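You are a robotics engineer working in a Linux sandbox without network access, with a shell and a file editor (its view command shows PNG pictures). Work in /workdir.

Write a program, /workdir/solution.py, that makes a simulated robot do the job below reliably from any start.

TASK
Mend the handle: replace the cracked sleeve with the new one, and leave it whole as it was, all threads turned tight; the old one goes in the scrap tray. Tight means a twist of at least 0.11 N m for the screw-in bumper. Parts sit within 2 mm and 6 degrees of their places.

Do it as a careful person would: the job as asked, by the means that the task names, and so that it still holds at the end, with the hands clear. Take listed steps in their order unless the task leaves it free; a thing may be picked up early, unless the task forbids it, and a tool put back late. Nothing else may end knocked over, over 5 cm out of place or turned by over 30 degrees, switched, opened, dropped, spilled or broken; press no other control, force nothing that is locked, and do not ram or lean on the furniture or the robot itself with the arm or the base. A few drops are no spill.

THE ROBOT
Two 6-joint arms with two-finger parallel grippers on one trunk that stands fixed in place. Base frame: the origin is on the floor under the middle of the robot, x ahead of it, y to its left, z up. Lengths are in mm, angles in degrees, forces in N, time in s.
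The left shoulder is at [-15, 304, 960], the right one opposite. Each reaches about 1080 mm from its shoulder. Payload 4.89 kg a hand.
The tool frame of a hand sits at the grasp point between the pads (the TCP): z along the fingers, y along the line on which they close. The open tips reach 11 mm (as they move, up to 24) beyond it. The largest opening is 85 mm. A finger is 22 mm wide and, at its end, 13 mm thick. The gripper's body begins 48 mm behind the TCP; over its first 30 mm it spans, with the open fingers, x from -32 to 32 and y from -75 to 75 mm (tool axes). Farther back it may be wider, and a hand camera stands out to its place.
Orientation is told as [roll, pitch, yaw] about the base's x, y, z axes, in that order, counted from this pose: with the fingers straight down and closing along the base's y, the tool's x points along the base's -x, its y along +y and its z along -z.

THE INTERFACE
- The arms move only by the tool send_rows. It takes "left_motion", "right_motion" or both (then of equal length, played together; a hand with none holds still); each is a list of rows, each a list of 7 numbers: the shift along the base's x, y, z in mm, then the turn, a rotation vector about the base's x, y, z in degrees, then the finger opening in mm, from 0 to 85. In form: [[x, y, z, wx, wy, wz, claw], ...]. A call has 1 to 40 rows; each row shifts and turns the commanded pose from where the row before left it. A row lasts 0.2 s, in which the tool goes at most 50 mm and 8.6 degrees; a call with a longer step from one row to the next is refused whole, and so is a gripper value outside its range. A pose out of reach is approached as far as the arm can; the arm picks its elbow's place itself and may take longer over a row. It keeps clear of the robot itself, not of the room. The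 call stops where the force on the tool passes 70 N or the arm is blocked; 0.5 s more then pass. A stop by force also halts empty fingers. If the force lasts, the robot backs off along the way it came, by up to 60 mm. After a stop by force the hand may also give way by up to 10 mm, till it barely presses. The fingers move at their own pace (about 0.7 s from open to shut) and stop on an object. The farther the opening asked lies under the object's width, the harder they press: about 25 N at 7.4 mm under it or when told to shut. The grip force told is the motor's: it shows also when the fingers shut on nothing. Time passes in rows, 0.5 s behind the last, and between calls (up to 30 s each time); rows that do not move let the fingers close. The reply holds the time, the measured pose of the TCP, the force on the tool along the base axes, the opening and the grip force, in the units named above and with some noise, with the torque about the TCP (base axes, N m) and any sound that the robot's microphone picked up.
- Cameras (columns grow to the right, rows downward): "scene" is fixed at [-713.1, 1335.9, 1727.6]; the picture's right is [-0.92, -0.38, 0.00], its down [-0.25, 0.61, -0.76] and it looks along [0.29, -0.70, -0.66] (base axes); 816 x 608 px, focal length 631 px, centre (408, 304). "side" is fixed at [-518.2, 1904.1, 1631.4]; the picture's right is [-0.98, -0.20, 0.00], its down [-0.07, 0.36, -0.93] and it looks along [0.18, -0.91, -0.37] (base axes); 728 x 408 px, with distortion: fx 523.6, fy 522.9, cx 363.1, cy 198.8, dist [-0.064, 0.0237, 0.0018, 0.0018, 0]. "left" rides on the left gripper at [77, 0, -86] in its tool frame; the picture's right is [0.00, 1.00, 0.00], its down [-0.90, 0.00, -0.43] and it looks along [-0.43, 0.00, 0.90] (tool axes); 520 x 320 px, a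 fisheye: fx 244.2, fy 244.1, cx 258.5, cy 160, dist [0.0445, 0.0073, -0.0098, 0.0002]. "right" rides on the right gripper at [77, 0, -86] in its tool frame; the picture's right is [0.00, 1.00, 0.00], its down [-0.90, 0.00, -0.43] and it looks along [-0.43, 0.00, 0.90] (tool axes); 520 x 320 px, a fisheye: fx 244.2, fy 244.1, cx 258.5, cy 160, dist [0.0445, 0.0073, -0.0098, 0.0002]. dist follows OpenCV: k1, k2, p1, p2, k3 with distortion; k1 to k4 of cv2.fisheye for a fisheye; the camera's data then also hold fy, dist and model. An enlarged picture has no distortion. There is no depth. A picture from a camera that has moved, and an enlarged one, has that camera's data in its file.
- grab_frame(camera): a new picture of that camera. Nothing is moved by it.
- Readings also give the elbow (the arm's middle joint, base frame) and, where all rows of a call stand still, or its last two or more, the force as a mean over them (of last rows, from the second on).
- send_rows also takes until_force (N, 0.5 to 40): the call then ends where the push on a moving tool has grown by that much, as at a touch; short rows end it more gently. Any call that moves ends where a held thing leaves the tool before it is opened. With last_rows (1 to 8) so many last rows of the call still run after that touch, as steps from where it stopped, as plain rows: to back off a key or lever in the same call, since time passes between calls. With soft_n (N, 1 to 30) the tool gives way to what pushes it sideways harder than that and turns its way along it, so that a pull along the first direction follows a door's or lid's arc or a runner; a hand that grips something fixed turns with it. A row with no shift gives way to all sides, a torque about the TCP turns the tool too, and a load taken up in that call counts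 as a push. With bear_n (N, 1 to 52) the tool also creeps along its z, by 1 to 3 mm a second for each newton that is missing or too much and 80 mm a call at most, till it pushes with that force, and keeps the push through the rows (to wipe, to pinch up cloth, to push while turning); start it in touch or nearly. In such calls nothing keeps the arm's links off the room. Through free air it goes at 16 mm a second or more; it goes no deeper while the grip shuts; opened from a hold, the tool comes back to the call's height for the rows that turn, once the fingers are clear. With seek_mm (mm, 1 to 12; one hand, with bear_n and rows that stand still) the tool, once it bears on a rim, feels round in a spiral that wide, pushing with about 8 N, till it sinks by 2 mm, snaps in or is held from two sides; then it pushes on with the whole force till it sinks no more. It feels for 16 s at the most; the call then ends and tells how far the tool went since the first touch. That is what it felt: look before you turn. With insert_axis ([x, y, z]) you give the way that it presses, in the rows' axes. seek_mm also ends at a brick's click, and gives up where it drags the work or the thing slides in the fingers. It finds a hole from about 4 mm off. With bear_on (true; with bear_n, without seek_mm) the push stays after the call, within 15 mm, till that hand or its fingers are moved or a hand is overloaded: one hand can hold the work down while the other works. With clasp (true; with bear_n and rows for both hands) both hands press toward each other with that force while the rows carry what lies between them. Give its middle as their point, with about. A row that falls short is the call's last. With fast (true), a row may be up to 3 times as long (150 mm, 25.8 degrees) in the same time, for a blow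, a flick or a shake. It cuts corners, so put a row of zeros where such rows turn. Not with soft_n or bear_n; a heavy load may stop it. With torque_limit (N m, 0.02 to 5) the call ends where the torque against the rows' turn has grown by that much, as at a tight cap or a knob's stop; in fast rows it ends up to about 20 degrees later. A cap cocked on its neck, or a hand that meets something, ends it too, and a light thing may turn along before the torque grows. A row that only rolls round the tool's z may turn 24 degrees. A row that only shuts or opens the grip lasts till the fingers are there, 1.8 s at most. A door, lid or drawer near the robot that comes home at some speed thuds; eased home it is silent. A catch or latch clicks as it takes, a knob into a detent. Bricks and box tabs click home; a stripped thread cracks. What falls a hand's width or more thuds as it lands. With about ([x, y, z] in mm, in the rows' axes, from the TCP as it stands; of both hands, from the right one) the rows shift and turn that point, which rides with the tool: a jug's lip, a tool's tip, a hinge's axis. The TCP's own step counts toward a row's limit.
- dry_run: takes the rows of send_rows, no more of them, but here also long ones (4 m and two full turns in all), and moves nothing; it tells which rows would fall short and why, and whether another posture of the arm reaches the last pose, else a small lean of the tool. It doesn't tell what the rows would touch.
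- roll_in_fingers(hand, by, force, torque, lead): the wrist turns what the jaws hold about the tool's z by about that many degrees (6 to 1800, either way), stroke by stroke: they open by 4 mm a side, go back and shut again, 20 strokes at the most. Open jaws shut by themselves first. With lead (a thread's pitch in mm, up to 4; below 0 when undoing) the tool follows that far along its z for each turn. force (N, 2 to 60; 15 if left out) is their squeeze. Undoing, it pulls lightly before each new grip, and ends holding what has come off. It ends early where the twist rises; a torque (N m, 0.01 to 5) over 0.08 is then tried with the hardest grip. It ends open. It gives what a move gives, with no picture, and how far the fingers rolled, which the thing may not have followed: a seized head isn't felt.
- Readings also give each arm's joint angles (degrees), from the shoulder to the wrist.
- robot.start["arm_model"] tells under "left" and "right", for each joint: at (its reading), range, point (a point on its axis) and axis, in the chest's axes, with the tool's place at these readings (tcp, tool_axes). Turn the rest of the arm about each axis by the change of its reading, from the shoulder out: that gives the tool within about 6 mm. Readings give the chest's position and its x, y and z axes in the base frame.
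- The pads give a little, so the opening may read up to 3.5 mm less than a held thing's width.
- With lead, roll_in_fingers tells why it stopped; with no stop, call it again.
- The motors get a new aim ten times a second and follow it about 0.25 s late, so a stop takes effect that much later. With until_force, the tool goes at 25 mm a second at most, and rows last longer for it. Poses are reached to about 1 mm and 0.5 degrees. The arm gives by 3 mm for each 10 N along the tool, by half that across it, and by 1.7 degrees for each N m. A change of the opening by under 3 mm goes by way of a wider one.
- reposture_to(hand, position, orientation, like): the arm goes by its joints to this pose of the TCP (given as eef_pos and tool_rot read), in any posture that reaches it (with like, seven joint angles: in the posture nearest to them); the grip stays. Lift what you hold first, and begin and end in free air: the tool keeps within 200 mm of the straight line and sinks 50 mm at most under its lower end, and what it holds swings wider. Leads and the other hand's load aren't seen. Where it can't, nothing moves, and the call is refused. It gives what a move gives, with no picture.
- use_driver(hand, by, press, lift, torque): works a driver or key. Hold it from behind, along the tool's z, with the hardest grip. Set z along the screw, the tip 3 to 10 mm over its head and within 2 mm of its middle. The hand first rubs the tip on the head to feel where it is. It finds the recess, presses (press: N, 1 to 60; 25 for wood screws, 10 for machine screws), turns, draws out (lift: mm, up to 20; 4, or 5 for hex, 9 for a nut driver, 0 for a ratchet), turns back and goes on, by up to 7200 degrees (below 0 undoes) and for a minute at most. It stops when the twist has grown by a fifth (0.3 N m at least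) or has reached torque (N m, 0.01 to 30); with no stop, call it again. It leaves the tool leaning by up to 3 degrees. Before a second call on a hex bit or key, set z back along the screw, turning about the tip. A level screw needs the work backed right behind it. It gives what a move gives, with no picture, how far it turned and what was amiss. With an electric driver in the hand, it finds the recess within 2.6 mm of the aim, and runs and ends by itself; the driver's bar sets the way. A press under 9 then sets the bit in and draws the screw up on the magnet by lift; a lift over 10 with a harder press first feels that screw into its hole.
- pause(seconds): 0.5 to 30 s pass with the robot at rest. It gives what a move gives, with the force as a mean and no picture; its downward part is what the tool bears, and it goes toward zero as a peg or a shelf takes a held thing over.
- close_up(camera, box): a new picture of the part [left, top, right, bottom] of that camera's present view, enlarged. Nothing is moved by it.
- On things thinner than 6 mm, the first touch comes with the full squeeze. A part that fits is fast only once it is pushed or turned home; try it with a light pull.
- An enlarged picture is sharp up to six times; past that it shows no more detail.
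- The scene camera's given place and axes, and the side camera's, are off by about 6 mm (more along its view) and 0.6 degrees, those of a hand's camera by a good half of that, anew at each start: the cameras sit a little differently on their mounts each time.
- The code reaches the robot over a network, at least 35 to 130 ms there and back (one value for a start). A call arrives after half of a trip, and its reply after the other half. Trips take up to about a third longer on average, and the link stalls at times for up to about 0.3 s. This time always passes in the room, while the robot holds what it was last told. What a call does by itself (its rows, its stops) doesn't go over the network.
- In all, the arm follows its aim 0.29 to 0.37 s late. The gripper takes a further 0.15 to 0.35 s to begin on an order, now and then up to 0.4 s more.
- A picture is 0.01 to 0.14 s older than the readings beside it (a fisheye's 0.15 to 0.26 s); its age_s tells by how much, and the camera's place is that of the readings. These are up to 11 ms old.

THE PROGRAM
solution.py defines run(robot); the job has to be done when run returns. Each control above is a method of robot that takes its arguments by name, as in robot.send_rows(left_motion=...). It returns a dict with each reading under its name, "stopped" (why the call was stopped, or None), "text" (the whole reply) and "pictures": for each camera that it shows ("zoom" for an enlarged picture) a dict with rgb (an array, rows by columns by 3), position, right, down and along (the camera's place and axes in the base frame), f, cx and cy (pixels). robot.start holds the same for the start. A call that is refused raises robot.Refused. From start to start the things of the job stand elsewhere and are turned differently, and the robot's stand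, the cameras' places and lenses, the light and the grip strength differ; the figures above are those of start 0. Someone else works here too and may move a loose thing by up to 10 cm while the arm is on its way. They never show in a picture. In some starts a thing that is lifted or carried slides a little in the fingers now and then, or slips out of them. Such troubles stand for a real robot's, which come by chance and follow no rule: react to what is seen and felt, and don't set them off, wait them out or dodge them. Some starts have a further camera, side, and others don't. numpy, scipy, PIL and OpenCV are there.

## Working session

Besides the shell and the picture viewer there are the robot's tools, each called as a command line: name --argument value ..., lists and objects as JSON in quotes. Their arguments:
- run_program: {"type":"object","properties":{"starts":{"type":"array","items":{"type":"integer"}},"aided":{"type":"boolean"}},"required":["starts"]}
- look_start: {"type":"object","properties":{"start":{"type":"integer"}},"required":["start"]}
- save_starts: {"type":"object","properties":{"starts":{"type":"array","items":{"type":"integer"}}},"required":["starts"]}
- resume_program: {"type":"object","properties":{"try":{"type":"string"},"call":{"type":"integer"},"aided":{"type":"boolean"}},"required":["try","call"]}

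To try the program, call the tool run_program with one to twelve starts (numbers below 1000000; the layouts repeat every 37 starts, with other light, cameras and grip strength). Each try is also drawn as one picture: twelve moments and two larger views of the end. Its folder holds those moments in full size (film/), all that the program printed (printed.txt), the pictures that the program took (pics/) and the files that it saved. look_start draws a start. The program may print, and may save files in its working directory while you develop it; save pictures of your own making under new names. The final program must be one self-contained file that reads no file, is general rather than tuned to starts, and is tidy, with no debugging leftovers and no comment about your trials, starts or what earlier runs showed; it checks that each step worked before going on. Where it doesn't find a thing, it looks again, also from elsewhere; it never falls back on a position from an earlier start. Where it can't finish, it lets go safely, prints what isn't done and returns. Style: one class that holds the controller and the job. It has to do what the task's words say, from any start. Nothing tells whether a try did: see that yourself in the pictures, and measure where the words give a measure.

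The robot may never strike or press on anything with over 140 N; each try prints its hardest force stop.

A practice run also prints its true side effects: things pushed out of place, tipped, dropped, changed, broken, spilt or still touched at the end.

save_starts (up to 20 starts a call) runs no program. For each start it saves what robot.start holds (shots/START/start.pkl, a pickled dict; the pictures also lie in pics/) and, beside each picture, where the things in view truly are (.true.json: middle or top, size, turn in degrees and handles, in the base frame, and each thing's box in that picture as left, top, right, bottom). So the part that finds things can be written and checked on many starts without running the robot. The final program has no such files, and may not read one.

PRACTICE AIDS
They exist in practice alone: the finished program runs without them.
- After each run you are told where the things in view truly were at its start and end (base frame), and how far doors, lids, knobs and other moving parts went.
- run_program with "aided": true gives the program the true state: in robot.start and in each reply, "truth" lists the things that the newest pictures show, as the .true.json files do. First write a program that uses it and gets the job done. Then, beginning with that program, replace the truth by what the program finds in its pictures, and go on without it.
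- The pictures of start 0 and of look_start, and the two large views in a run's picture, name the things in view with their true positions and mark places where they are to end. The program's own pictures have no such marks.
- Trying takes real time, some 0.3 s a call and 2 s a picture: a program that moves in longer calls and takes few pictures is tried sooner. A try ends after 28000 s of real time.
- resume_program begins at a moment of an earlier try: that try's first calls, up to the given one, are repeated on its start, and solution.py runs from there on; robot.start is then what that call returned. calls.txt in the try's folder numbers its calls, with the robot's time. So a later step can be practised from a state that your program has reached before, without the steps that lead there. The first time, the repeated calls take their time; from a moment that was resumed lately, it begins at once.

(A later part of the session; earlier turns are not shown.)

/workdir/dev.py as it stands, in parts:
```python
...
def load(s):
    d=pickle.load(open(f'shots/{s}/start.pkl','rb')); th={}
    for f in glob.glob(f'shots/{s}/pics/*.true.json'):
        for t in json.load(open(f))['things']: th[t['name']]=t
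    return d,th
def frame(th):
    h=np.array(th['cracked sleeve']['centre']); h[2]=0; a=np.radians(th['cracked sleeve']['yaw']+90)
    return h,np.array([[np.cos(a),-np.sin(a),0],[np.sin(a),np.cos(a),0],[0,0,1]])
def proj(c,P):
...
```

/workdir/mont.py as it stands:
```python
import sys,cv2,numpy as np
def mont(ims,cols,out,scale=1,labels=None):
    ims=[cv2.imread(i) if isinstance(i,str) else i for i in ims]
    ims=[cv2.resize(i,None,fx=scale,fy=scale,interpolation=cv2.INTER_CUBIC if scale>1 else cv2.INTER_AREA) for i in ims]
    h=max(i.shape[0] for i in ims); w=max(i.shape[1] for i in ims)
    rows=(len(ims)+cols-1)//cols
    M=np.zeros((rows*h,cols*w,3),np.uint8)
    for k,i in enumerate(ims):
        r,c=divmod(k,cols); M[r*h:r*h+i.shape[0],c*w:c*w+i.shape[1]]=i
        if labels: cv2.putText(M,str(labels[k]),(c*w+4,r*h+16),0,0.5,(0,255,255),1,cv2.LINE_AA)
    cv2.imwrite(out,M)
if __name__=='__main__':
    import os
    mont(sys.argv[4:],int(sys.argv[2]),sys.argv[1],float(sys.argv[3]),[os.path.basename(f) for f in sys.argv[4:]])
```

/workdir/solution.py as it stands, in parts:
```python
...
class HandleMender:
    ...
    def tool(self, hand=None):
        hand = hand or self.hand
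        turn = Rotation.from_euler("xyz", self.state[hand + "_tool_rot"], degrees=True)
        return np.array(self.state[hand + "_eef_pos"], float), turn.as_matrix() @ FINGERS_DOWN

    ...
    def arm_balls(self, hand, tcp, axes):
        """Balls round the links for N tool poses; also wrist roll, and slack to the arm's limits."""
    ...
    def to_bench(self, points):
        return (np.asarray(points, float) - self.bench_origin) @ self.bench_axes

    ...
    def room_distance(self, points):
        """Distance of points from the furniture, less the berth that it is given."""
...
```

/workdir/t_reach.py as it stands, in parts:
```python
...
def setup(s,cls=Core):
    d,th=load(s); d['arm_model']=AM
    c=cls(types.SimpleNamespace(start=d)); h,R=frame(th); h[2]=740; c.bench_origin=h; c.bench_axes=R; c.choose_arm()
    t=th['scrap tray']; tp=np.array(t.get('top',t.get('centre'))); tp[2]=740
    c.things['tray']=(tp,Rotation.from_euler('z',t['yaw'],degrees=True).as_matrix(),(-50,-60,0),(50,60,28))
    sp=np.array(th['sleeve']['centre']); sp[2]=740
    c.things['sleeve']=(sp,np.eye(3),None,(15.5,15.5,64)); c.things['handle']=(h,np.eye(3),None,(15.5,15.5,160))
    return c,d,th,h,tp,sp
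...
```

```bash
cd /workdir && python3 showlog.py 011_start0 'pull|z8|stack' okcb | cut -c1-260; python3 showlog.py 011_start0 . on 125-200 | cut -c1-260
```

```text
43 pull [3,0,0,3,-0,-0,0,17] t101 p 731.6,-309.8,922.4 y148 F -0.5,3,-4.1 T0.02 g26/20.3 |o 733,-310,818 |k 733,-310,853 |c 733,-310,872 |b 733,-310,884 y-150
44 pull [3,0,0,-3,-0,-0,-0,17] t102 p 731.6,-309.9,922.4 y148 F 1.5,5.9,-0.2 T0 g26/19.2 |o 733,-310,818 |k 733,-310,853 |c 733,-310,872 |b 733,-310,884 y-150
  # 44 pull [0.1, -1.2, -4.6]
45 pull [2,0,0,0,0,0,0,36] t104 p 731.6,-309.8,922.4 y148 F 0.2,0,0.6 T-0.03 g36.7/0 |o 733,-310,818 |k 733,-310,853 |c 733,-310,872 |b 733,-310,884 y-150
46 pull [14,0,0,0,0,0,-300,36] t108 p 731.6,-311,921.3 y-152 F -0.2,0,0.4 T0.04 g36.7/0.1 |o 733,-310,818 |k 733,-310,853 |c 733,-310,872 |b 733,-310,884 y-150
50 pull [3,0,0,3,-0,-0,-0,17] t115 p 733.5,-310.6,924.2 y148 F -0.3,3.4,-2 T-0.04 g26.2/20.4 |o 733,-310,818 |k 733,-310,853 |c 733,-310,872 |b 733,-311,887 y150
51 pull [3,0,0,-3,-0,-0,-0,17] t117 p 732.4,-310.3,922.3 y148 F -2.3,4.3,-0.1 T0.01 g26.2/20.3 |o 733,-310,818 |k 733,-310,853 |c 733,-310,872 |b 733,-310,885 t1 y150
  # 51 pull [-0.6, 1.0, -2.0]
55 z876.5 [6,2.4,1.1,-47.2,-0,-0,-0,45] t123 p 732.7,-308.8,874.1 y-2 F -0.3,-0.1,0 T0.04 g45/0 |o 733,-310,818 |k 733,-310,853 |c 733,-310,872 |b 733,-310,884 y150
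56 z876.5 [3,0.3,-1.2,2.4,0,0,0,45] t124 p 734.4,-310.7,877.8 y-2 F -0.6,0.3,-1.2 T0.01 g45/0.1 |o 733,-310,818 |k 733,-310,853 |c 733,-310,872 |b 733,-310,884 y150
57 z876.5 [3,-1.4,0.7,-1.3,0,0,0,45] t126 p 733.5,-310.6,876.1 y-2 F 0.6,0.1,-0.3 T0.02 g45/0.1 |o 733,-310,818 |k 733,-310,853 |c 733,-310,872 |b 733,-310,884 y150
58 z876.5 [3,-0.5,0.6,0.4,0,0,0,45] t127 p 734.3,-310.4,876.8 y-2 F 0.2,-0.9,-0.5 T0 g45/0 |o 733,-310,818 |k 733,-310,853 |c 733,-310,872 |b 733,-310,884 y150
59 z876.5 [3,-1.3,0.4,-0.3,0,0,0,45] t128 p 731.8,-309.8,877 y-2 F 0.3,0.3,-0.1 T-0.05 g45/0 |o 733,-310,818 |k 733,-310,853 |c 733,-310,872 |b 733,-310,884 y150
60 z876.5 [3,1.2,-0.2,-0.5,0,0,0,45] t130 p 733.2,-309.6,875.4 y-2 F 0.1,0.5,-0.2 T0.01 g45/0.1 |o 733,-310,818 |k 733,-310,853 |c 733,-310,872 |b 733,-310,884 y150
61 z876.5 [3,-0.2,-0.4,1.1,0,0,0,45] t131 p 732.7,-309.7,877 y-2 F 0.9,-0.4,-0.1 T0.04 g45/0 |o 733,-310,818 |k 733,-310,853 |c 733,-310,872 |b 733,-310,884 y150
62 z876.5 [2,0,0,0,0,0,0,22] t133 p 732.7,-309.7,877.1 y-2 F 0.3,-0.4,-0.5 T0 g31.2/21.5 |o 733,-310,818 |k 733,-309,853 |c 733,-309,873 |b 733,-310,884 y150
63 z876.5 [2,0,0,0,0,0,0,22] t134 p 732.7,-309.7,877.1 y-2 F -0.1,-0.5,0.7 T-0.01 g31.2/21.4 |o 733,-310,818 |k 733,-309,853 |c 733,-309,873 |b 733,-310,884 y150
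64 z876.5 [4,0,0,10,0,0,0,22] t135 p 733.1,-310.4,885.4 y-2 F -4.1,0.1,-1.3 T-0.01 g31.2/21.8 |o 733,-310,818 |k 734,-310,862 |c 734,-310,882 |b 733,-310,884 y150
65 z876.5 up grab |o 733,-310,818 |k 734,-310,862 |c 734,-310,882 |b 733,-310,884 y150
66 z876.5 up [4,0,0,-9.5,0,0,-0,22] t137 p 732.4,-310.1,876.5 y-2 F -3.3,-0.3,0.3 T0.05 g31.2/21.5 |o 733,-310,818 |k 734,-310,853 |c 734,-310,873 |b 733,-310,884 y150
67 z876.5 up [2,0,0,0,0,0,0,45] t138 p 733,-310.5,878.5 y-2 F 0.1,0.4,-0.5 T0.01 g45.6/0 |o 733,-310,818 |k 733,-310,853 |c 733,-310,872 |b 733,-310,884 y150
68 z875.5 [3,1.9,0.1,-3.3,-0,-0,-0,45] t140 p 735.8,-311.2,873.6 y-2 F -0.7,-0.4,-0.6 T0.04 g45.6/0 |o 733,-310,818 |k 733,-310,853 |c 733,-310,872 |b 733,-310,884 y150
69 z875.5 [3,-2.8,1.2,1.9,0,0,0,45] t141 p 731.9,-308.3,875.2 y-2 F -1.1,0.2,-0.1 T-0.01 g45.6/0 |o 733,-310,818 |k 733,-310,853 |c 733,-310,872 |b 733,-310,884 y150
70 z875.5 [3,1.1,-1.7,0.3,0,0,0,45] t142 p 734.4,-310,877 y-2 F 0.2,0.2,0.4 T0.01 g45.6/0 |o 733,-310,818 |k 733,-310,853 |c 733,-310,872 |b 733,-310,884 y150
71 z875.5 [3,-1.4,0,-1.5,0,0,0,45] t144 p 731,-310.3,876.1 y-2 F 0.1,0.9,-0.6 T0.01 g45.6/0 |o 733,-310,818 |k 733,-310,853 |c 733,-310,872 |b 733,-310,884 y150
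72 z875.5 [3,2,0.3,-0.6,0,0,0,45] t145 p 733,-309.2,875 y-2 F 0.1,0.8,0.3 T0 g45.6/0.1 |o 733,-310,818 |k 733,-310,853 |c 733,-310,872 |b 733,-310,884 y150
73 z875.5 [3,0,-0.8,0.5,0,0,0,45] t146 p 732.1,-311.1,874.9 y-2 F 0.7,-0.1,0.7 T-0.04 g45.6/0 |o 733,-310,818 |k 733,-310,853 |c 733,-310,872 |b 733,-310,884 y150
74 z875.5 [3,0.9,1.1,0.6,0,0,0,45] t148 p 735.1,-308.7,874.9 y-2 F 0.7,-0.1,0.4 T-0.01 g45.6/0 |o 733,-310,818 |k 733,-310,853 |c 733,-310,872 |b 733,-310,884 y150
75 z875.5 [2,0,0,0,0,0,0,22] t149 p 734.4,-309.3,875.5 y-2 F -0.3,-1.5,-0.1 T0.04 g31.1/22.8 |o 733,-310,818 |k 733,-309,853 |c 733,-309,873 |b 733,-310,884 y150
76 z875.5 [2,0,0,0,0,0,0,22] t150 p 734.4,-309.3,875.4 y-2 F -0.5,-2.6,1.2 T-0.02 g31.1/22.3 |o 733,-310,818 |k 733,-309,853 |c 733,-309,873 |b 733,-310,884 y150
77 z875.5 [4,0,0,10,0,0,0,22] t152 p 733.9,-309.1,885.7 y-2 F -0.6,0.4,-1 T0.01 g31.1/22.3 |o 733,-310,818 |k 733,-310,863 |c 733,-310,882 |b 733,-310,885 y150
78 z875.5 up grab |o 733,-310,818 |k 733,-310,863 |c 733,-310,882 |b 733,-310,885 y150
79 z875.5 up [4,0,0,-9.5,0,0,-0,22] t154 p 736,-309,875.9 y-2 F -0.1,0.9,-0.5 T-0.02 g31.1/21.9 |o 733,-310,818 |k 733,-310,854 |c 733,-310,873 |b 733,-310,884 y150
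80 z875.5 up [2,0,0,0,0,0,0,45] t155 p 736,-309,875.9 y-2 F -0.5,0.4,0.7 T-0.04 g45.5/0.1 |o 733,-310,818 |k 733,-310,853 |c 733,-310,872 |b 733,-310,884 y150
81 z874.5 [3,0.2,-0.1,-2.7,-0,-0,-0,45] t156 p 735.7,-309.4,872.8 y-2 F 0,-0.1,0.2 T-0.01 g45.5/0.1 |o 733,-310,818 |k 733,-310,853 |c 733,-310,872 |b 733,-310,884 y150
82 z874.5 [3,-2.7,-0.6,1.7,0,0,0,45] t158 p 733,-309.2,875.1 y-2 F -0.1,-0.7,0.1 T-0.02 g45.5/0.2 |o 733,-310,818 |k 733,-310,853 |c 733,-310,872 |b 733,-310,884 y150
83 z874.5 [3,0,-0.8,-0.6,0,0,0,45] t159 p 731.8,-310.8,872.9 y-2 F 0,-0.1,0.1 T-0.01 g45.5/0 |o 733,-310,818 |k 733,-310,853 |c 733,-310,872 |b 733,-310,884 y150
84 z874.5 [3,1.2,0.8,1.6,0,0,0,45] t160 p 732.7,-311.1,875.6 y-2 F 0.2,0.6,-1 T-0.01 g45.5/0 |o 733,-310,818 |k 733,-310,853 |c 733,-310,872 |b 733,-310,884 y150
85 z874.5 [3,0.3,1.1,-1.1,0,0,0,45] t162 p 732.5,-309,874.9 y-2 F -0.4,0.3,-0.4 T-0.02 g45.5/0.1 |o 733,-310,818 |k 733,-310,853 |c 733,-310,872 |b 733,-310,884 y150
86 z874.5 [3,0.5,-1,-0.4,0,0,0,45] t163 p 734.3,-310.4,874.3 y-2 F 0.2,0.5,-0.5 T-0.02 g45.5/0.1 |o 733,-310,818 |k 733,-310,853 |c 733,-310,872 |b 733,-310,884 y150
87 z874.5 [3,-1.3,0.4,0.2,0,0,0,45] t164 p 733.1,-309.7,873.5 y-2 F -0.1,0.7,1 T-0.03 g45.5/0 |o 733,-310,818 |k 733,-310,853 |c 733,-310,872 |b 733,-310,884 y150
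88 z874.5 [2,0,0,0,0,0,0,22] t166 p 733.2,-309.8,873.5 y-2 F 0.8,-0.7,0.2 T0.02 g31.3/20.2 |o 733,-310,818 |k 733,-309,853 |c 733,-310,873 |b 733,-310,884 y150
89 z874.5 [2,0,0,0,0,0,0,22] t167 p 733.2,-309.8,873.5 y-2 F 0.1,-0.3,0.5 T0.02 g31.3/20 |o 733,-310,818 |k 733,-309,853 |c 733,-310,873 |b 733,-310,884 y150
90 z874.5 [4,0,0,10,0,0,0,22] t169 p 733,-309.7,885.4 y-2 F 2,-1.6,-1.2 T0 g31.3/20 |o 733,-310,818 |k 733,-310,864 |c 733,-310,883 |b 733,-310,886 y150
91 z874.5 up grab |o 733,-310,818 |k 733,-310,864 |c 733,-310,883 |b 733,-310,886 y150
92 z874.5 up [4,0,0,-9.5,0,0,-0,22] t170 p 734,-309.9,875.5 y-2 F 2.2,-2.4,1.6 T0.01 g31.3/19.8 |o 733,-310,818 |k 733,-310,854 |c 733,-310,874 |b 733,-310,884 y150
93 z874.5 up [2,0,0,0,0,0,0,45] t172 p 732.8,-308,873.8 y-2 F -0.7,-0.2,-0.2 T0.02 g45.7/0.1 |o 733,-310,818 |k 733,-310,853 |c 733,-310,872 |b 733,-310,884 y150
94 z872.5 [3,2,0.1,-3.9,-0,-0,-0,45] t174 p 733.7,-307.7,870.1 y-2 F -0.9,-0.2,0.2 T0.01 g45.7/0 |o 733,-310,818 |k 733,-310,853 |c 733,-310,872 |b 733,-310,884 y150
95 z872.5 [3,-0.7,-2.3,2.4,0,0,0,45] t175 p 732.9,-310.9,872.9 y-2 F 0.8,-0.7,-0.6 T-0.02 g45.7/0 |o 733,-310,818 |k 733,-310,853 |c 733,-310,872 |b 733,-310,884 y150
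96 z872.5 [3,0.1,0.9,-0.4,0,0,0,45] t176 p 733.6,-310.5,872.5 y-2 F 0,-0.7,-0.5 T-0.01 g45.7/0 |o 733,-310,818 |k 733,-310,853 |c 733,-310,872 |b 733,-310,884 y150
97 z872.5 [3,-0.6,0.5,0,0,0,0,45] t178 p 734.5,-309.1,873.4 y-2 F 0.3,0.6,-0.2 T0 g45.7/0 |o 733,-310,818 |k 733,-310,853 |c 733,-310,872 |b 733,-310,884 y150
98 z872.5 [3,-1.5,-0.9,-0.9,0,0,0,45] t179 p 731.6,-310.7,871.4 y-2 F 0.9,0.9,0.2 T-0.03 g45.7/0.1 |o 733,-310,818 |k 733,-310,853 |c 733,-310,872 |b 733,-310,884 y150
99 z872.5 [3,1.4,0.7,1.1,0,0,0,45] t180 p 734.3,-310,873.4 y-2 F -0.6,-0.4,-0.2 T0.01 g45.7/0 |o 733,-310,818 |k 733,-310,853 |c 733,-310,872 |b 733,-310,884 y150
100 z872.5 [3,-1.3,0,-0.9,0,0,0,45] t182 p 731.4,-310.1,872.1 y-2 F 0.3,0.1,0.1 T0 g45.7/0.1 |o 733,-310,818 |k 733,-310,853 |c 733,-310,872 |b 733,-310,884 y150
101 z872.5 [2,0,0,0,0,0,0,22] t183 p 731.5,-309.9,872.6 y-2 F -0.8,0,2.9 T-0.03 g31.3/19.9 |o 733,-310,818 |k 733,-310,854 |c 733,-310,873 |b 733,-310,884 y150
102 z872.5 [2,0,0,0,0,0,0,22] t185 p 731.5,-309.9,872.6 y-2 F 0,0.2,2.3 T0.04 g31.3/19.8 |o 733,-310,818 |k 733,-310,854 |c 733,-311,873 |b 733,-310,884 y150
103 z872.5 [4,0,0,10,0,0,0,22] t186 p 731.8,-310.3,881.4 y-2 F -0.4,-0.1,-0.3 T0 g31.3/19.8 |o 733,-310,818 |k 733,-310,863 |c 733,-311,882 |b 733,-310,885 y150
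104 z872.5 up grab |o 733,-310,818 |k 733,-310,863 |c 733,-311,882 |b 733,-310,885 y150
105 z872.5 up [4,0,0,-9.5,0,0,-0,22] t188 p 731.6,-311.1,873.6 y-2 F -0.2,0.3,1.9 T0.02 g31.3/20.2 |o 733,-310,818 |k 733,-310,854 |c 733,-310,873 |b 733,-310,884 y150
106 z872.5 up [2,0,0,0,0,0,0,45] t189 p 732.6,-310.1,871.2 y-2 F 0.3,0.2,0.7 T-0.01 g45.6/0 |o 733,-310,818 |k 733,-310,853 |c 733,-310,872 |b 733,-310,884 y150
107 z871.5 [3,2.6,1.1,-2.8,-0,-0,-0,45] t191 p 735.5,-308.9,870 y-2 F 1.1,0,0 T0 g45.6/0.1 |o 733,-310,818 |k 733,-310,853 |c 733,-310,872 |b 733,-310,884 y150
108 z871.5 [3,-2.5,-1.1,1.5,0,0,0,45] t192 p 734.6,-310.5,871.1 y-2 F -1.5,0.2,0.3 T0.02 g45.6/0.1 |o 733,-310,818 |k 733,-310,853 |c 733,-310,872 |b 733,-310,884 y150
109 z871.5 [3,-1.6,0.5,0.4,0,0,0,45] t194 p 731.3,-309.6,871.4 y-2 F 0.2,0.4,0.2 T0.01 g45.6/0.2 |o 733,-310,818 |k 733,-310,853 |c 733,-310,872 |b 733,-310,884 y150
110 z871.5 [3,1.7,-0.4,0.1,0,0,0,45] t195 p 732.8,-310.5,870.2 y-2 F -0.4,-0.4,-0.2 T-0.03 g45.6/0 |o 733,-310,818 |k 733,-310,853 |c 733,-310,872 |b 733,-310,884 y150
111 z871.5 [3,0.2,0.5,1.3,0,0,0,45] t196 p 733.1,-310.4,872.9 y-2 F -0.6,-0.3,0 T0.02 g45.6/0 |o 733,-310,818 |k 733,-310,853 |c 733,-310,872 |b 733,-310,884 y150
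112 z871.5 [3,-0.1,0.4,-1.4,0,0,0,45] t198 p 733,-310.8,870.5 y-2 F 0.8,0.8,0.1 T-0.02 g45.6/0 |o 733,-310,818 |k 733,-310,853 |c 733,-310,872 |b 733,-310,884 y150
113 z871.5 [3,0,0.8,1,0,0,0,45] t199 p 732.5,-309.7,872.9 y-2 F 0.1,0.1,0.4 T0.03 g45.6/0 |o 733,-310,818 |k 733,-310,853 |c 733,-310,872 |b 733,-310,884 y150
114 z871.5 [2,0,0,0,0,0,0,22] t201 p 732.5,-309.7,872.9 y-2 F -0.2,-0.5,0 T-0.03 g31.4/22.3 |o 733,-310,818 |k 733,-309,853 |c 733,-309,873 |b 733,-310,884 y150
115 z871.5 [2,0,0,0,0,0,0,22] t202 p 732.5,-309.7,872.9 y-2 F -0.1,-0.4,0.4 T0.02 g31.4/22.7 |o 733,-310,818 |k 733,-309,853 |c 733,-309,873 |b 733,-310,884 y150
116 z871.5 [4,0,0,10,0,0,0,22] t203 p 732.2,-309.9,880.9 y-2 F -0.6,-4.3,-1.1 T0.02 g31.4/22.4 |o 733,-310,818 |k 733,-309,862 |c 733,-309,881 |b 733,-310,884 y150
117 z871.5 up grab |o 733,-310,818 |k 733,-309,862 |c 733,-309,881 |b 733,-310,884 y150
118 z871.5 up [4,0,0,-9.5,0,0,-0,22] t205 p 732.1,-309.7,873.8 y-2 F -1.7,-2.3,1.1 T-0.04 g31.4/22.1 |o 733,-310,818 |k 733,-310,854 |c 733,-310,874 |b 733,-310,884 y150
119 z871.5 up [2,0,0,0,0,0,0,45] t207 p 732.3,-307.8,872.5 y-2 F 0.2,0.4,0.5 T0 g45.5/0.1 |o 733,-310,818 |k 733,-310,853 |c 733,-310,872 |b 733,-310,884 y150
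120 stack [3,2.3,-0.7,-0.9,-0,-0,-0,45] t208 p 735.2,-309.8,872.7 y-2 F -0.4,0.9,0.5 T0.03 g45.5/0.1 |o 733,-310,818 |k 733,-310,853 |c 733,-310,872 |b 733,-310,884 y150
121 stack [3,-2.2,-0.2,1.3,0,0,0,45] t209 p 732.7,-308.8,874.1 y-2 F 0.1,0,0.6 T-0.03 g45.5/0.1 |o 733,-310,818 |k 733,-310,853 |c 733,-310,872 |b 733,-310,884 y150
122 stack [3,0.3,-1.2,-0.1,0,0,0,45] t211 p 732.9,-309.6,872 y-2 F 0.2,-0.4,-0.7 T0.01 g45.5/0.1 |o 733,-310,818 |k 733,-310,853 |c 733,-310,872 |b 733,-310,884 y150
123 stack [3,0.1,-0.4,2,0,0,0,45] t212 p 734.5,-310.8,875.9 y-2 F 0.2,0.2,-0.4 T-0.02 g45.5/0 |o 733,-310,818 |k 733,-310,853 |c 733,-310,872 |b 733,-310,884 y150
124 stack [3,-1.5,0.8,-1.9,0,0,0,45] t213 p 731.3,-311.1,874 y-2 F -0.8,-0.1,0.2 T0.02 g45.5/0.1 |o 733,-310,818 |k 733,-310,853 |c 733,-310,872 |b 733,-310,884 y150
125 stack [3,1.7,1.1,0,0,0,0,45] t215 p 733.5,-310.1,873 y-2 F -0.5,1.6,-0.3 T0.01 g45.5/0.1 |o 733,-310,818 |k 733,-310,853 |c 733,-310,872 |b 733,-310,884 y150
126 stack [3,-0.5,0.1,1,0,0,0,45] t216 p 732.4,-308.8,875.3 y-2 F -0.2,0.2,0 T0.01 g45.5/0 |o 733,-310,818 |k 733,-310,853 |c 733,-310,872 |b 733,-310,884 y150
127 stack [2,0,0,0,0,0,0,22] t218 p 732.4,-309.3,875.3 y-2 F 0.7,-2.6,0.9 T0.01 g31.4/22.3 |o 733,-310,818 |k 733,-309,853 |c 733,-309,873 |b 733,-310,884 y150
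128 stack [2,0,0,0,0,0,0,22] t219 p 732.4,-309.3,875.3 y-2 F 0,-1.1,0.1 T-0.03 g31.4/22.4 |o 733,-310,818 |k 733,-309,853 |c 733,-309,873 |b 733,-310,884 y150
129 stack gripped grab |o 733,-310,818 |k 733,-309,853 |c 733,-309,873 |b 733,-310,884 y150
130 stack gripped [8,0,0,45,0,0,0,22] t221 p 731.3,-309.7,918.5 y-2 F 0.1,-0.7,-0.7 T-0.02 g31.4/22.1 |o 733,-310,818 |k 732,-309,897 |c 732,-309,917 |b 732,-310,919 y150
131 stack up grab |o 733,-310,818 |k 732,-309,897 |c 732,-309,917 |b 732,-310,919 y150
  # 131 park -24.88 [583.0, -310.0, 764.0, -1.8, 0.0] [583.0, -310.0, 740.0]
  # 145 tray [763.0, -450.0, 802.0, 43.2, -15.0] 7.56 [733.0, -310.0, 844.0, 43.2, -15.0] -6.0
125 stack [3,1.7,1.1,0,0,0,0,45] t215 p 733.5,-310.1,873 y-2 F -0.5,1.6,-0.3 T0.01 g45.5/0.1 |o 733,-310,818 |n 824,-313,772
126 stack [3,-0.5,0.1,1,0,0,0,45] t216 p 732.4,-308.8,875.3 y-2 F -0.2,0.2,0 T0.01 g45.5/0 |o 733,-310,818 |n 824,-313,772
127 stack [2,0,0,0,0,0,0,22] t218 p 732.4,-309.3,875.3 y-2 F 0.7,-2.6,0.9 T0.01 g31.4/22.3 |o 733,-310,818 |n 824,-313,772
128 stack [2,0,0,0,0,0,0,22] t219 p 732.4,-309.3,875.3 y-2 F 0,-1.1,0.1 T-0.03 g31.4/22.4 |o 733,-310,818 |n 824,-313,772
129 stack gripped grab |o 733,-310,818 |n 824,-313,772
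130 stack gripped [8,0,0,45,0,0,0,22] t221 p 731.3,-309.7,918.5 y-2 F 0.1,-0.7,-0.7 T-0.02 g31.4/22.1 |o 733,-310,818 |n 824,-313,772
131 stack up grab |o 733,-310,818 |n 824,-313,772
  # 131 park -24.88 [583.0, -310.0, 764.0, -1.8, 0.0] [583.0, -310.0, 740.0]
132 park [13,-147.9,-0.2,-132.3,-0,-0,-0,22] t226 p 584.9,-309,789.9 y-2 F -0.6,-0.4,-0.5 T0 g31.4/22.3 |o 733,-310,818 |n 824,-313,772
133 park hover grab |o 733,-310,818 |n 824,-313,772
134 park hover [5,0,0,-19,0,0,0,22] t228 p 585.7,-308.8,769.9 y-2 F 0.4,0.3,-1.2 T-0.02 g31.4/22.3 |o 733,-310,818 |n 824,-313,772
135 park hover [3,-2.7,-1.2,0.1,0,0,0,22] t229 p 581.2,-310.9,769.4 y-2 F 0.2,-0.9,-0.1 T0.01 g31.4/22.2 |o 733,-310,818 |n 824,-313,772
136 park hover [3,1.8,0.9,0.6,0,0,0,22] t231 p 583.8,-308.7,768.4 y-2 F -0.1,0.5,-0.5 T-0.03 g31.4/21.9 |o 733,-310,818 |n 824,-313,772
137 park hover [3,-0.8,-1.3,1.6,0,0,0,22] t232 p 582.9,-310.6,772.1 y-2 F -0.7,0.6,-0.1 T0.03 g31.4/22.2 |o 733,-310,818 |n 824,-313,772
138 park hover [3,0.1,0.6,-2.1,0,0,0,22] t233 p 582.6,-309.8,770.5 y-2 F -0.3,0.2,-1.2 T0.01 g31.4/22.3 |o 733,-310,818 |n 824,-313,772
139 park hover [3,0.4,-0.2,-0.5,0,0,0,22] t235 p 582.8,-310.4,768.2 y-2 F 0.3,0.6,-0.7 T0 g31.4/22.4 |o 733,-310,818 |n 824,-313,772
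140 park hover [3,0.2,0.4,1.8,0,0,0,22] t236 p 583.4,-311,769.7 y-2 F 0.1,-0.3,-0.5 T-0.01 g31.4/21.7 |o 733,-310,818 |n 824,-313,772
141 park hover [12,1,0.8,-13.5,-0,-0,0,22] until_force=3 t238 p 584.1,-309.3,764.3 y-2 F 0.5,0.7,0.3 T0.03 g31.4/22.6 STOP stopped in row 6 (right hand): the force on the tool changed by as much as was asked; the commanded pose now l |o 733,-310,818 |n 824,-31
142 parked grab |o 733,-310,818 |n 824,-313,772
143 parked [2,0,0,0,0,0,0,50] t239 p 584.1,-309.4,764.3 y-2 F -0.4,-0.7,-0.2 T-0.03 g50.1/0 |o 733,-310,818 |n 824,-313,772
144 parked [6,-1.1,-0.7,79.7,0.1,-0.1,-0.3,50] t241 p 581.7,-310.3,845 y-2 F 0.4,0.1,0 T-0.07 g50.1/0 |o 733,-310,818 |n 824,-313,772
145 park clear grab |o 733,-310,818 |n 824,-313,772
  # 145 tray [763.0, -450.0, 802.0, 43.2, -15.0] 7.56 [733.0, -310.0, 844.0, 43.2, -15.0] -6.0
146 old [11,150,0,80,-5.17,13.69,44.99,50] t245 p 732.1,-311.1,924.2 y43 F -0.5,-0.2,0.9 T0.02 g50.1/0.1 |o 733,-310,818 |n 824,-313,772
147 old hover grab |o 733,-310,818 |n 824,-313,772
148 old hover [8,0,0,-80,0,-0,-0,50] t248 p 731.1,-311.1,843.6 y43 F 0.2,-0.2,0 T-0.01 g50.1/0 |o 733,-310,818 |n 824,-313,772
149 old hover [3,1.9,1.1,0.4,0,0,0,50] t249 p 734,-309.4,843.9 y43 F -0.4,-0.3,0.3 T0.01 g50.1/0.1 |o 733,-310,818 |n 824,-313,772
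150 old hover [3,-1,-0.6,0.1,0,0,0,50] t251 p 734,-309.4,843.9 y43 F -0.2,0.2,0.4 T0.01 g50.1/0.1 |o 733,-310,818 |n 824,-313,772
151 old hover [3,-1,-0.6,0.1,0,0,0,50] t252 p 732.9,-310.5,846.1 y43 F -0.7,0.4,0.5 T0.02 g50.1/0 |o 733,-310,818 |n 824,-313,772
152 old hover [3,0.1,0.5,-2.1,0,0,0,50] t253 p 732.2,-310.7,843.1 y43 F -0.1,0.1,-0.7 T-0.06 g50.1/0 |o 733,-310,818 |n 824,-313,772
153 old hover [3,0.8,0.7,0.9,0,0,0,50] t255 p 733.4,-308.6,844.2 y43 F 0,-0.4,-0.1 T0 g50.1/0.1 |o 733,-310,818 |n 824,-313,772
154 old hover [3,-0.4,-1.4,-0.2,0,0,0,50] t256 p 734,-310.3,843.4 y43 F 0.3,-0.1,0.3 T-0.01 g50.1/0 |o 733,-310,818 |n 824,-313,772
155 old hover [2,0,0,0,0,0,0,22] t258 p 733.7,-309.9,843.3 y43 F 0.8,-0.2,0.6 T-0.03 g30.1/24.3 |o 733,-310,818 |n 824,-313,772
156 old hover [2,0,0,0,0,0,0,22] t259 p 733.7,-309.9,843.3 y43 F -0.1,0.1,0.7 T-0.01 g30.1/23.9 |o 733,-310,818 |n 824,-313,772
157 old gripped grab |o 733,-310,818 |n 824,-313,772
158 old gripped [14,-0.4,0.3,110.8,0,-0,-0,22] t263 p 733.2,-310.3,954.5 y43 F -0.3,-0.5,-0.2 T-0.01 g30.1/24.6 |o 734,-310,928 t1 |n 824,-313,772
159 old up grab |o 734,-310,928 t1 |n 824,-313,772
160 to tray [9,30,-140,-107,-0,0,-0,22] t266 p 762.6,-451.1,876.1 y43 F 0.8,0.7,-0.7 T0.03 g30.1/24.3 STOP stopped in row 8 (right hand): the arm was blocked; the commanded pose is now the measured one ['the right forearm leant on something, up to 24 N'] |o 76
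161 tray hover grab |o 762,-451,851 t1 |n 824,-313,772
162 tray hover [9,0.4,1.1,-68.1,0.07,-0.07,0.2,22] t268 p 762.7,-446.5,816 y43 F 0,-0.4,-0.5 T0.01 g30.1/24.4 STOP stopped in row 9 (right hand): the arm was blocked (forearm on something outside); the commanded pose is now t ['the right forearm leant on somet
163 tray hover [16,0.3,-3.5,-20,-0,-0.14,0.03,22] until_force=3 t272 p 763.8,-447,802.6 y43 F 0.6,-0.2,0.1 T0 g30.1/24.5 STOP stopped in row 16 (right hand): the force on the tool changed by as much as was asked; the commanded pose now  ['the right forearm lea
164 tray hover [2,0,0,0,0,0,0,50] t273 p 763.7,-445,802.6 y44 F -0.1,-0.5,-0.5 T-0.02 g50.4/0 ['the right forearm leant on something, up to 43 N', 'hardest press of base, trunk or arm so far: 52 N'] |o 764,-445,776 |n 824,-313,772
165 tray hover [6,-0.8,-3,69.4,0.21,0.34,-0.2,50] t274 p 763,-444.5,804.6 y44 F -0.4,0.8,0.4 T-0.02 g50.4/0 STOP stopped in row 2 (right hand): the arm was blocked; the commanded pose is now the measured one ['the right forearm leant on something, up to 67 N',
166 tray clear grab |o 764,-445,776 |n 824,-313,772
167 new [31,61,131.5,53.4,-6.9,-4.99,-195.52,50] t276 p 762.7,-444.9,813 y44 F 0.3,-0.1,0.5 T0.01 g50.4/0.1 STOP stopped in row 3 (right hand): the arm was blocked; the commanded pose is now the measured one ['the right forearm leant on something, up to 35 N',
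168 new hover grab |o 764,-445,776 |n 824,-313,772
169 new hover [29,61.3,131.9,-15,-6.94,-5.03,-195.52,50] t279 p 771.8,-412.6,816.7 y18 F -0.1,0.2,-0.1 T0.01 g50.4/0 STOP stopped in row 6 (right hand): the arm was blocked (forearm on something outside); the commanded pose is now t ['the right forearm leant o
```

View /workdir/runs/011_start0/film.png

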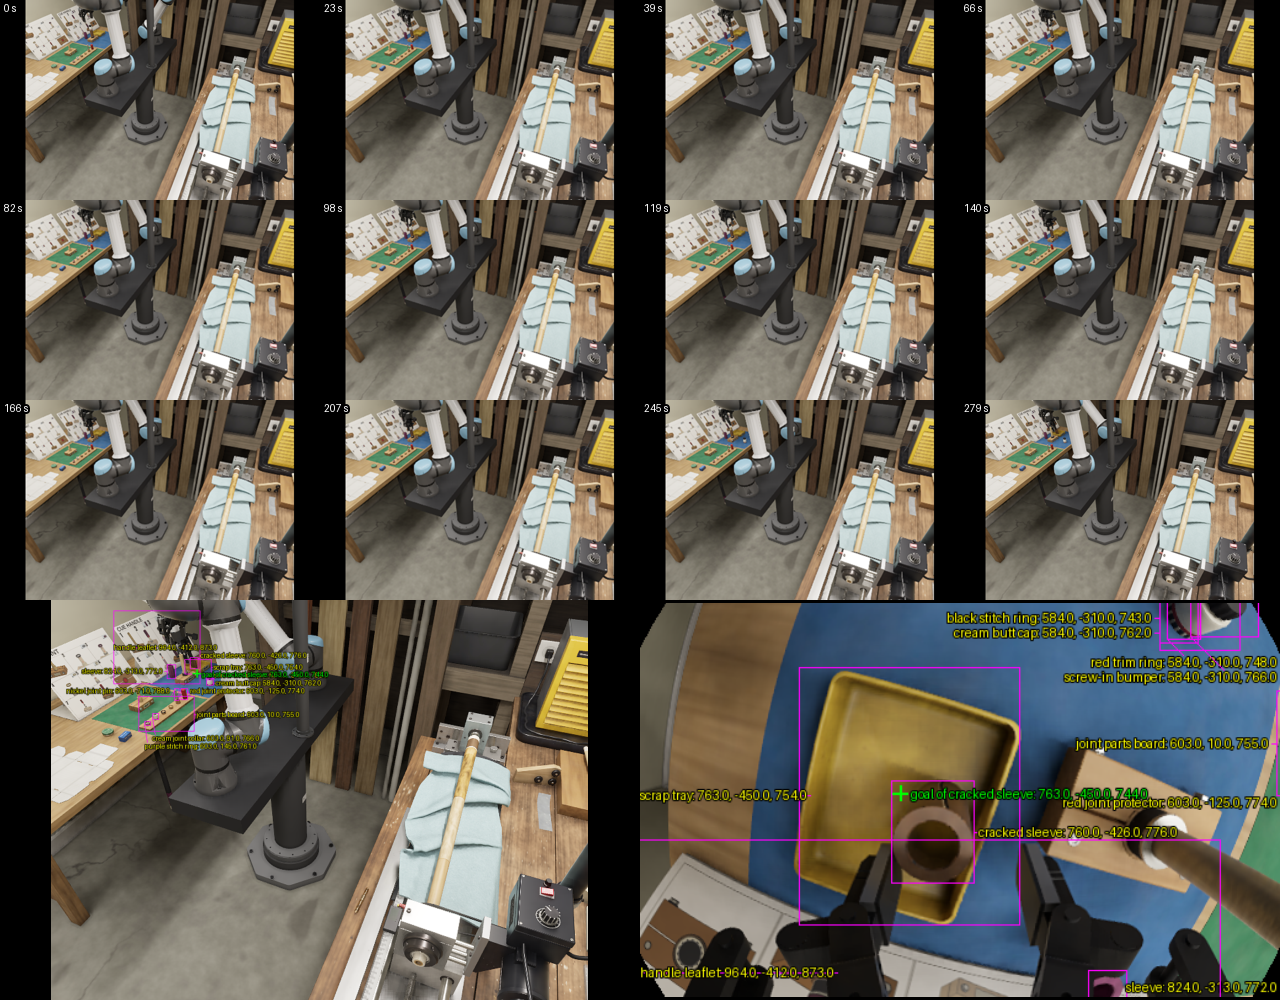

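```bash
cd /workdir && cat > t1.py <<'E'
import json,numpy as np
from t_reach import *
import solution as S
np.set_printoptions(suppress=True,precision=0,linewidth=200)
c,d,th,h,tp,sp=setup(0,S.HandleMender)
L=[json.loads(l) for l in open('runs/011_start0/log.jsonl')]
for l in L:
    if l['n'] in(158,160,162,163,164,165,167,169) and 'right_eef_pos' in l:
        c.state=l; p,R=c.tool(); A,rad,roll,sl=c.arm_balls('right',p[None],R[None])
        f=c.room_distance(A[0])-rad; k=np.argmin(f)
        print(l['n'],p,'elbow model',A[0,5],'read',np.array(l['right_elbow']),'forearm',c.to_bench(A[0,9]),c.to_bench(A[0,20]),'min',f.min().round(),k,c.to_bench(A[0,k]),[e[-12:] for e in l['extra'] if 'leant' in e])
# motion error statistics
aim=None;E=[]
for l in L:
    if l.get('call')=='start': aim=np.array(l['right_eef_pos'])
    if l.get('call')!='send_rows': continue
    m=l['args']['right_motion']; aim=aim+m[1:4]; p=np.array(l['right_eef_pos'])
    if l['stopped']: break
    E.append([l['n'],*m[1:4],*(p-aim)])
E=np.array(E); np.set_printoptions(precision=2)
mv=np.linalg.norm(E[:,1:4],axis=1)>0; F=E[mv&(E[:,0]>54)]
print(F[:,4:].mean(0),F[:,4:].std(0)); sm=np.linalg.norm(F[:,1:4],axis=1)<5
for a in range(3): print('lag corr',np.corrcoef(F[1:,4+a],F[:-1,4+a])[0,1].round(2),'dir corr',np.corrcoef(F[sm,4+a],F[sm,1+a])[0,1].round(2))
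E
python3 t1.py; ls v | tr '\n' ' '
```

```text
158 [ 733. -310.  954.] elbow model [ 302. -275. 1307.] read [ 306. -406. 1308.] forearm [-428.  -96.  567.] [-49. -87. 468.] min 70.0 9 [-428.  -96.  567.] []
160 [ 763. -451.  876.] elbow model [ 357. -329. 1282.] read [ 337. -460. 1283.] forearm [-397. -148.  542.] [ -43. -207.  386.] min 7.0 12 [-301. -164.  499.] [', up to 24 N']
162 [ 763. -446.  816.] elbow model [ 377. -330. 1262.] read [ 358. -460. 1261.] forearm [-377. -149.  522.] [ -42. -203.  326.] min 7.0 11 [-316. -159.  487.] [', up to 58 N']
163 [ 764. -447.  803.] elbow model [ 382. -331. 1258.] read [ 360. -462. 1257.] forearm [-372. -150.  518.] [ -43. -203.  312.] min 8.0 11 [-312. -160.  480.] [', up to 52 N']
164 [ 764. -445.  803.] elbow model [ 381. -330. 1258.] read [ 360. -461. 1258.] forearm [-372. -150.  518.] [ -43. -202.  312.] min 8.0 11 [-312. -159.  481.] [', up to 43 N']
165 [ 763. -444.  805.] elbow model [ 380. -330. 1259.] read [ 359. -461. 1260.] forearm [-373. -149.  519.] [ -43. -201.  314.] min 8.0 11 [-313. -159.  482.] [', up to 67 N']
167 [ 763. -445.  813.] elbow model [ 377. -329. 1262.] read [ 355. -459. 1263.] forearm [-376. -149.  522.] [ -43. -202.  323.] min 8.0 11 [-316. -158.  486.] [', up to 35 N']
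169 [ 772. -413.  817.] elbow model [ 383. -327. 1255.] read [ 366. -457. 1257.] forearm [-369. -146.  515.] [ -26. -196.  332.] min 13.0 11 [-307. -155.  482.] [', up to 64 N']
[ 1.78  0.53 -1.55] [0.82 0.7  0.87]
lag corr 0.11 dir corr 0.01
lag corr 0.4 dir corr -0.17
lag corr 0.06 dir corr 0.04
a.png b.png c.png 
```

```bash
cd /workdir && cat > t2.py <<'E'
from dev import *
ims=[]
for s in (0,2,14):
  d,th=load(s); h,R=frame(th)
  for cam in ('scene','side','right'):
    c=d['pictures'][cam]; im=c['rgb'][...,::-1].copy(); im=(255*(im/255.)**0.7).astype(np.uint8)
    k=3 if cam!='right' else 1
    im=cv2.resize(im,None,fx=k,fy=k,interpolation=cv2.INTER_CUBIC)
    for X,Y in ((-425,-220),(-325,-220)):
        P=np.array([[X,Y,z] for z in range(0,1700,100)])@R.T+h
        for u in proj(c,P): cv2.circle(im,tuple(np.clip((u*k+k/2-.5),-9999,9999).astype(int)),2,(0,0,255) if X==-425 else (0,255,0),-1)
    if cam!='right':
        u=(proj(c,np.array([-375,-220,1000])@R.T+h)*k).astype(int); x0=max(u[0]-260,0); y0=max(u[1]-230,0); im=im[y0:y0+460,x0:x0+520]
    ims.append(im)
mont(ims,3,'v/a.png')
E
python3 t2.py
```

```text
(no output)
```

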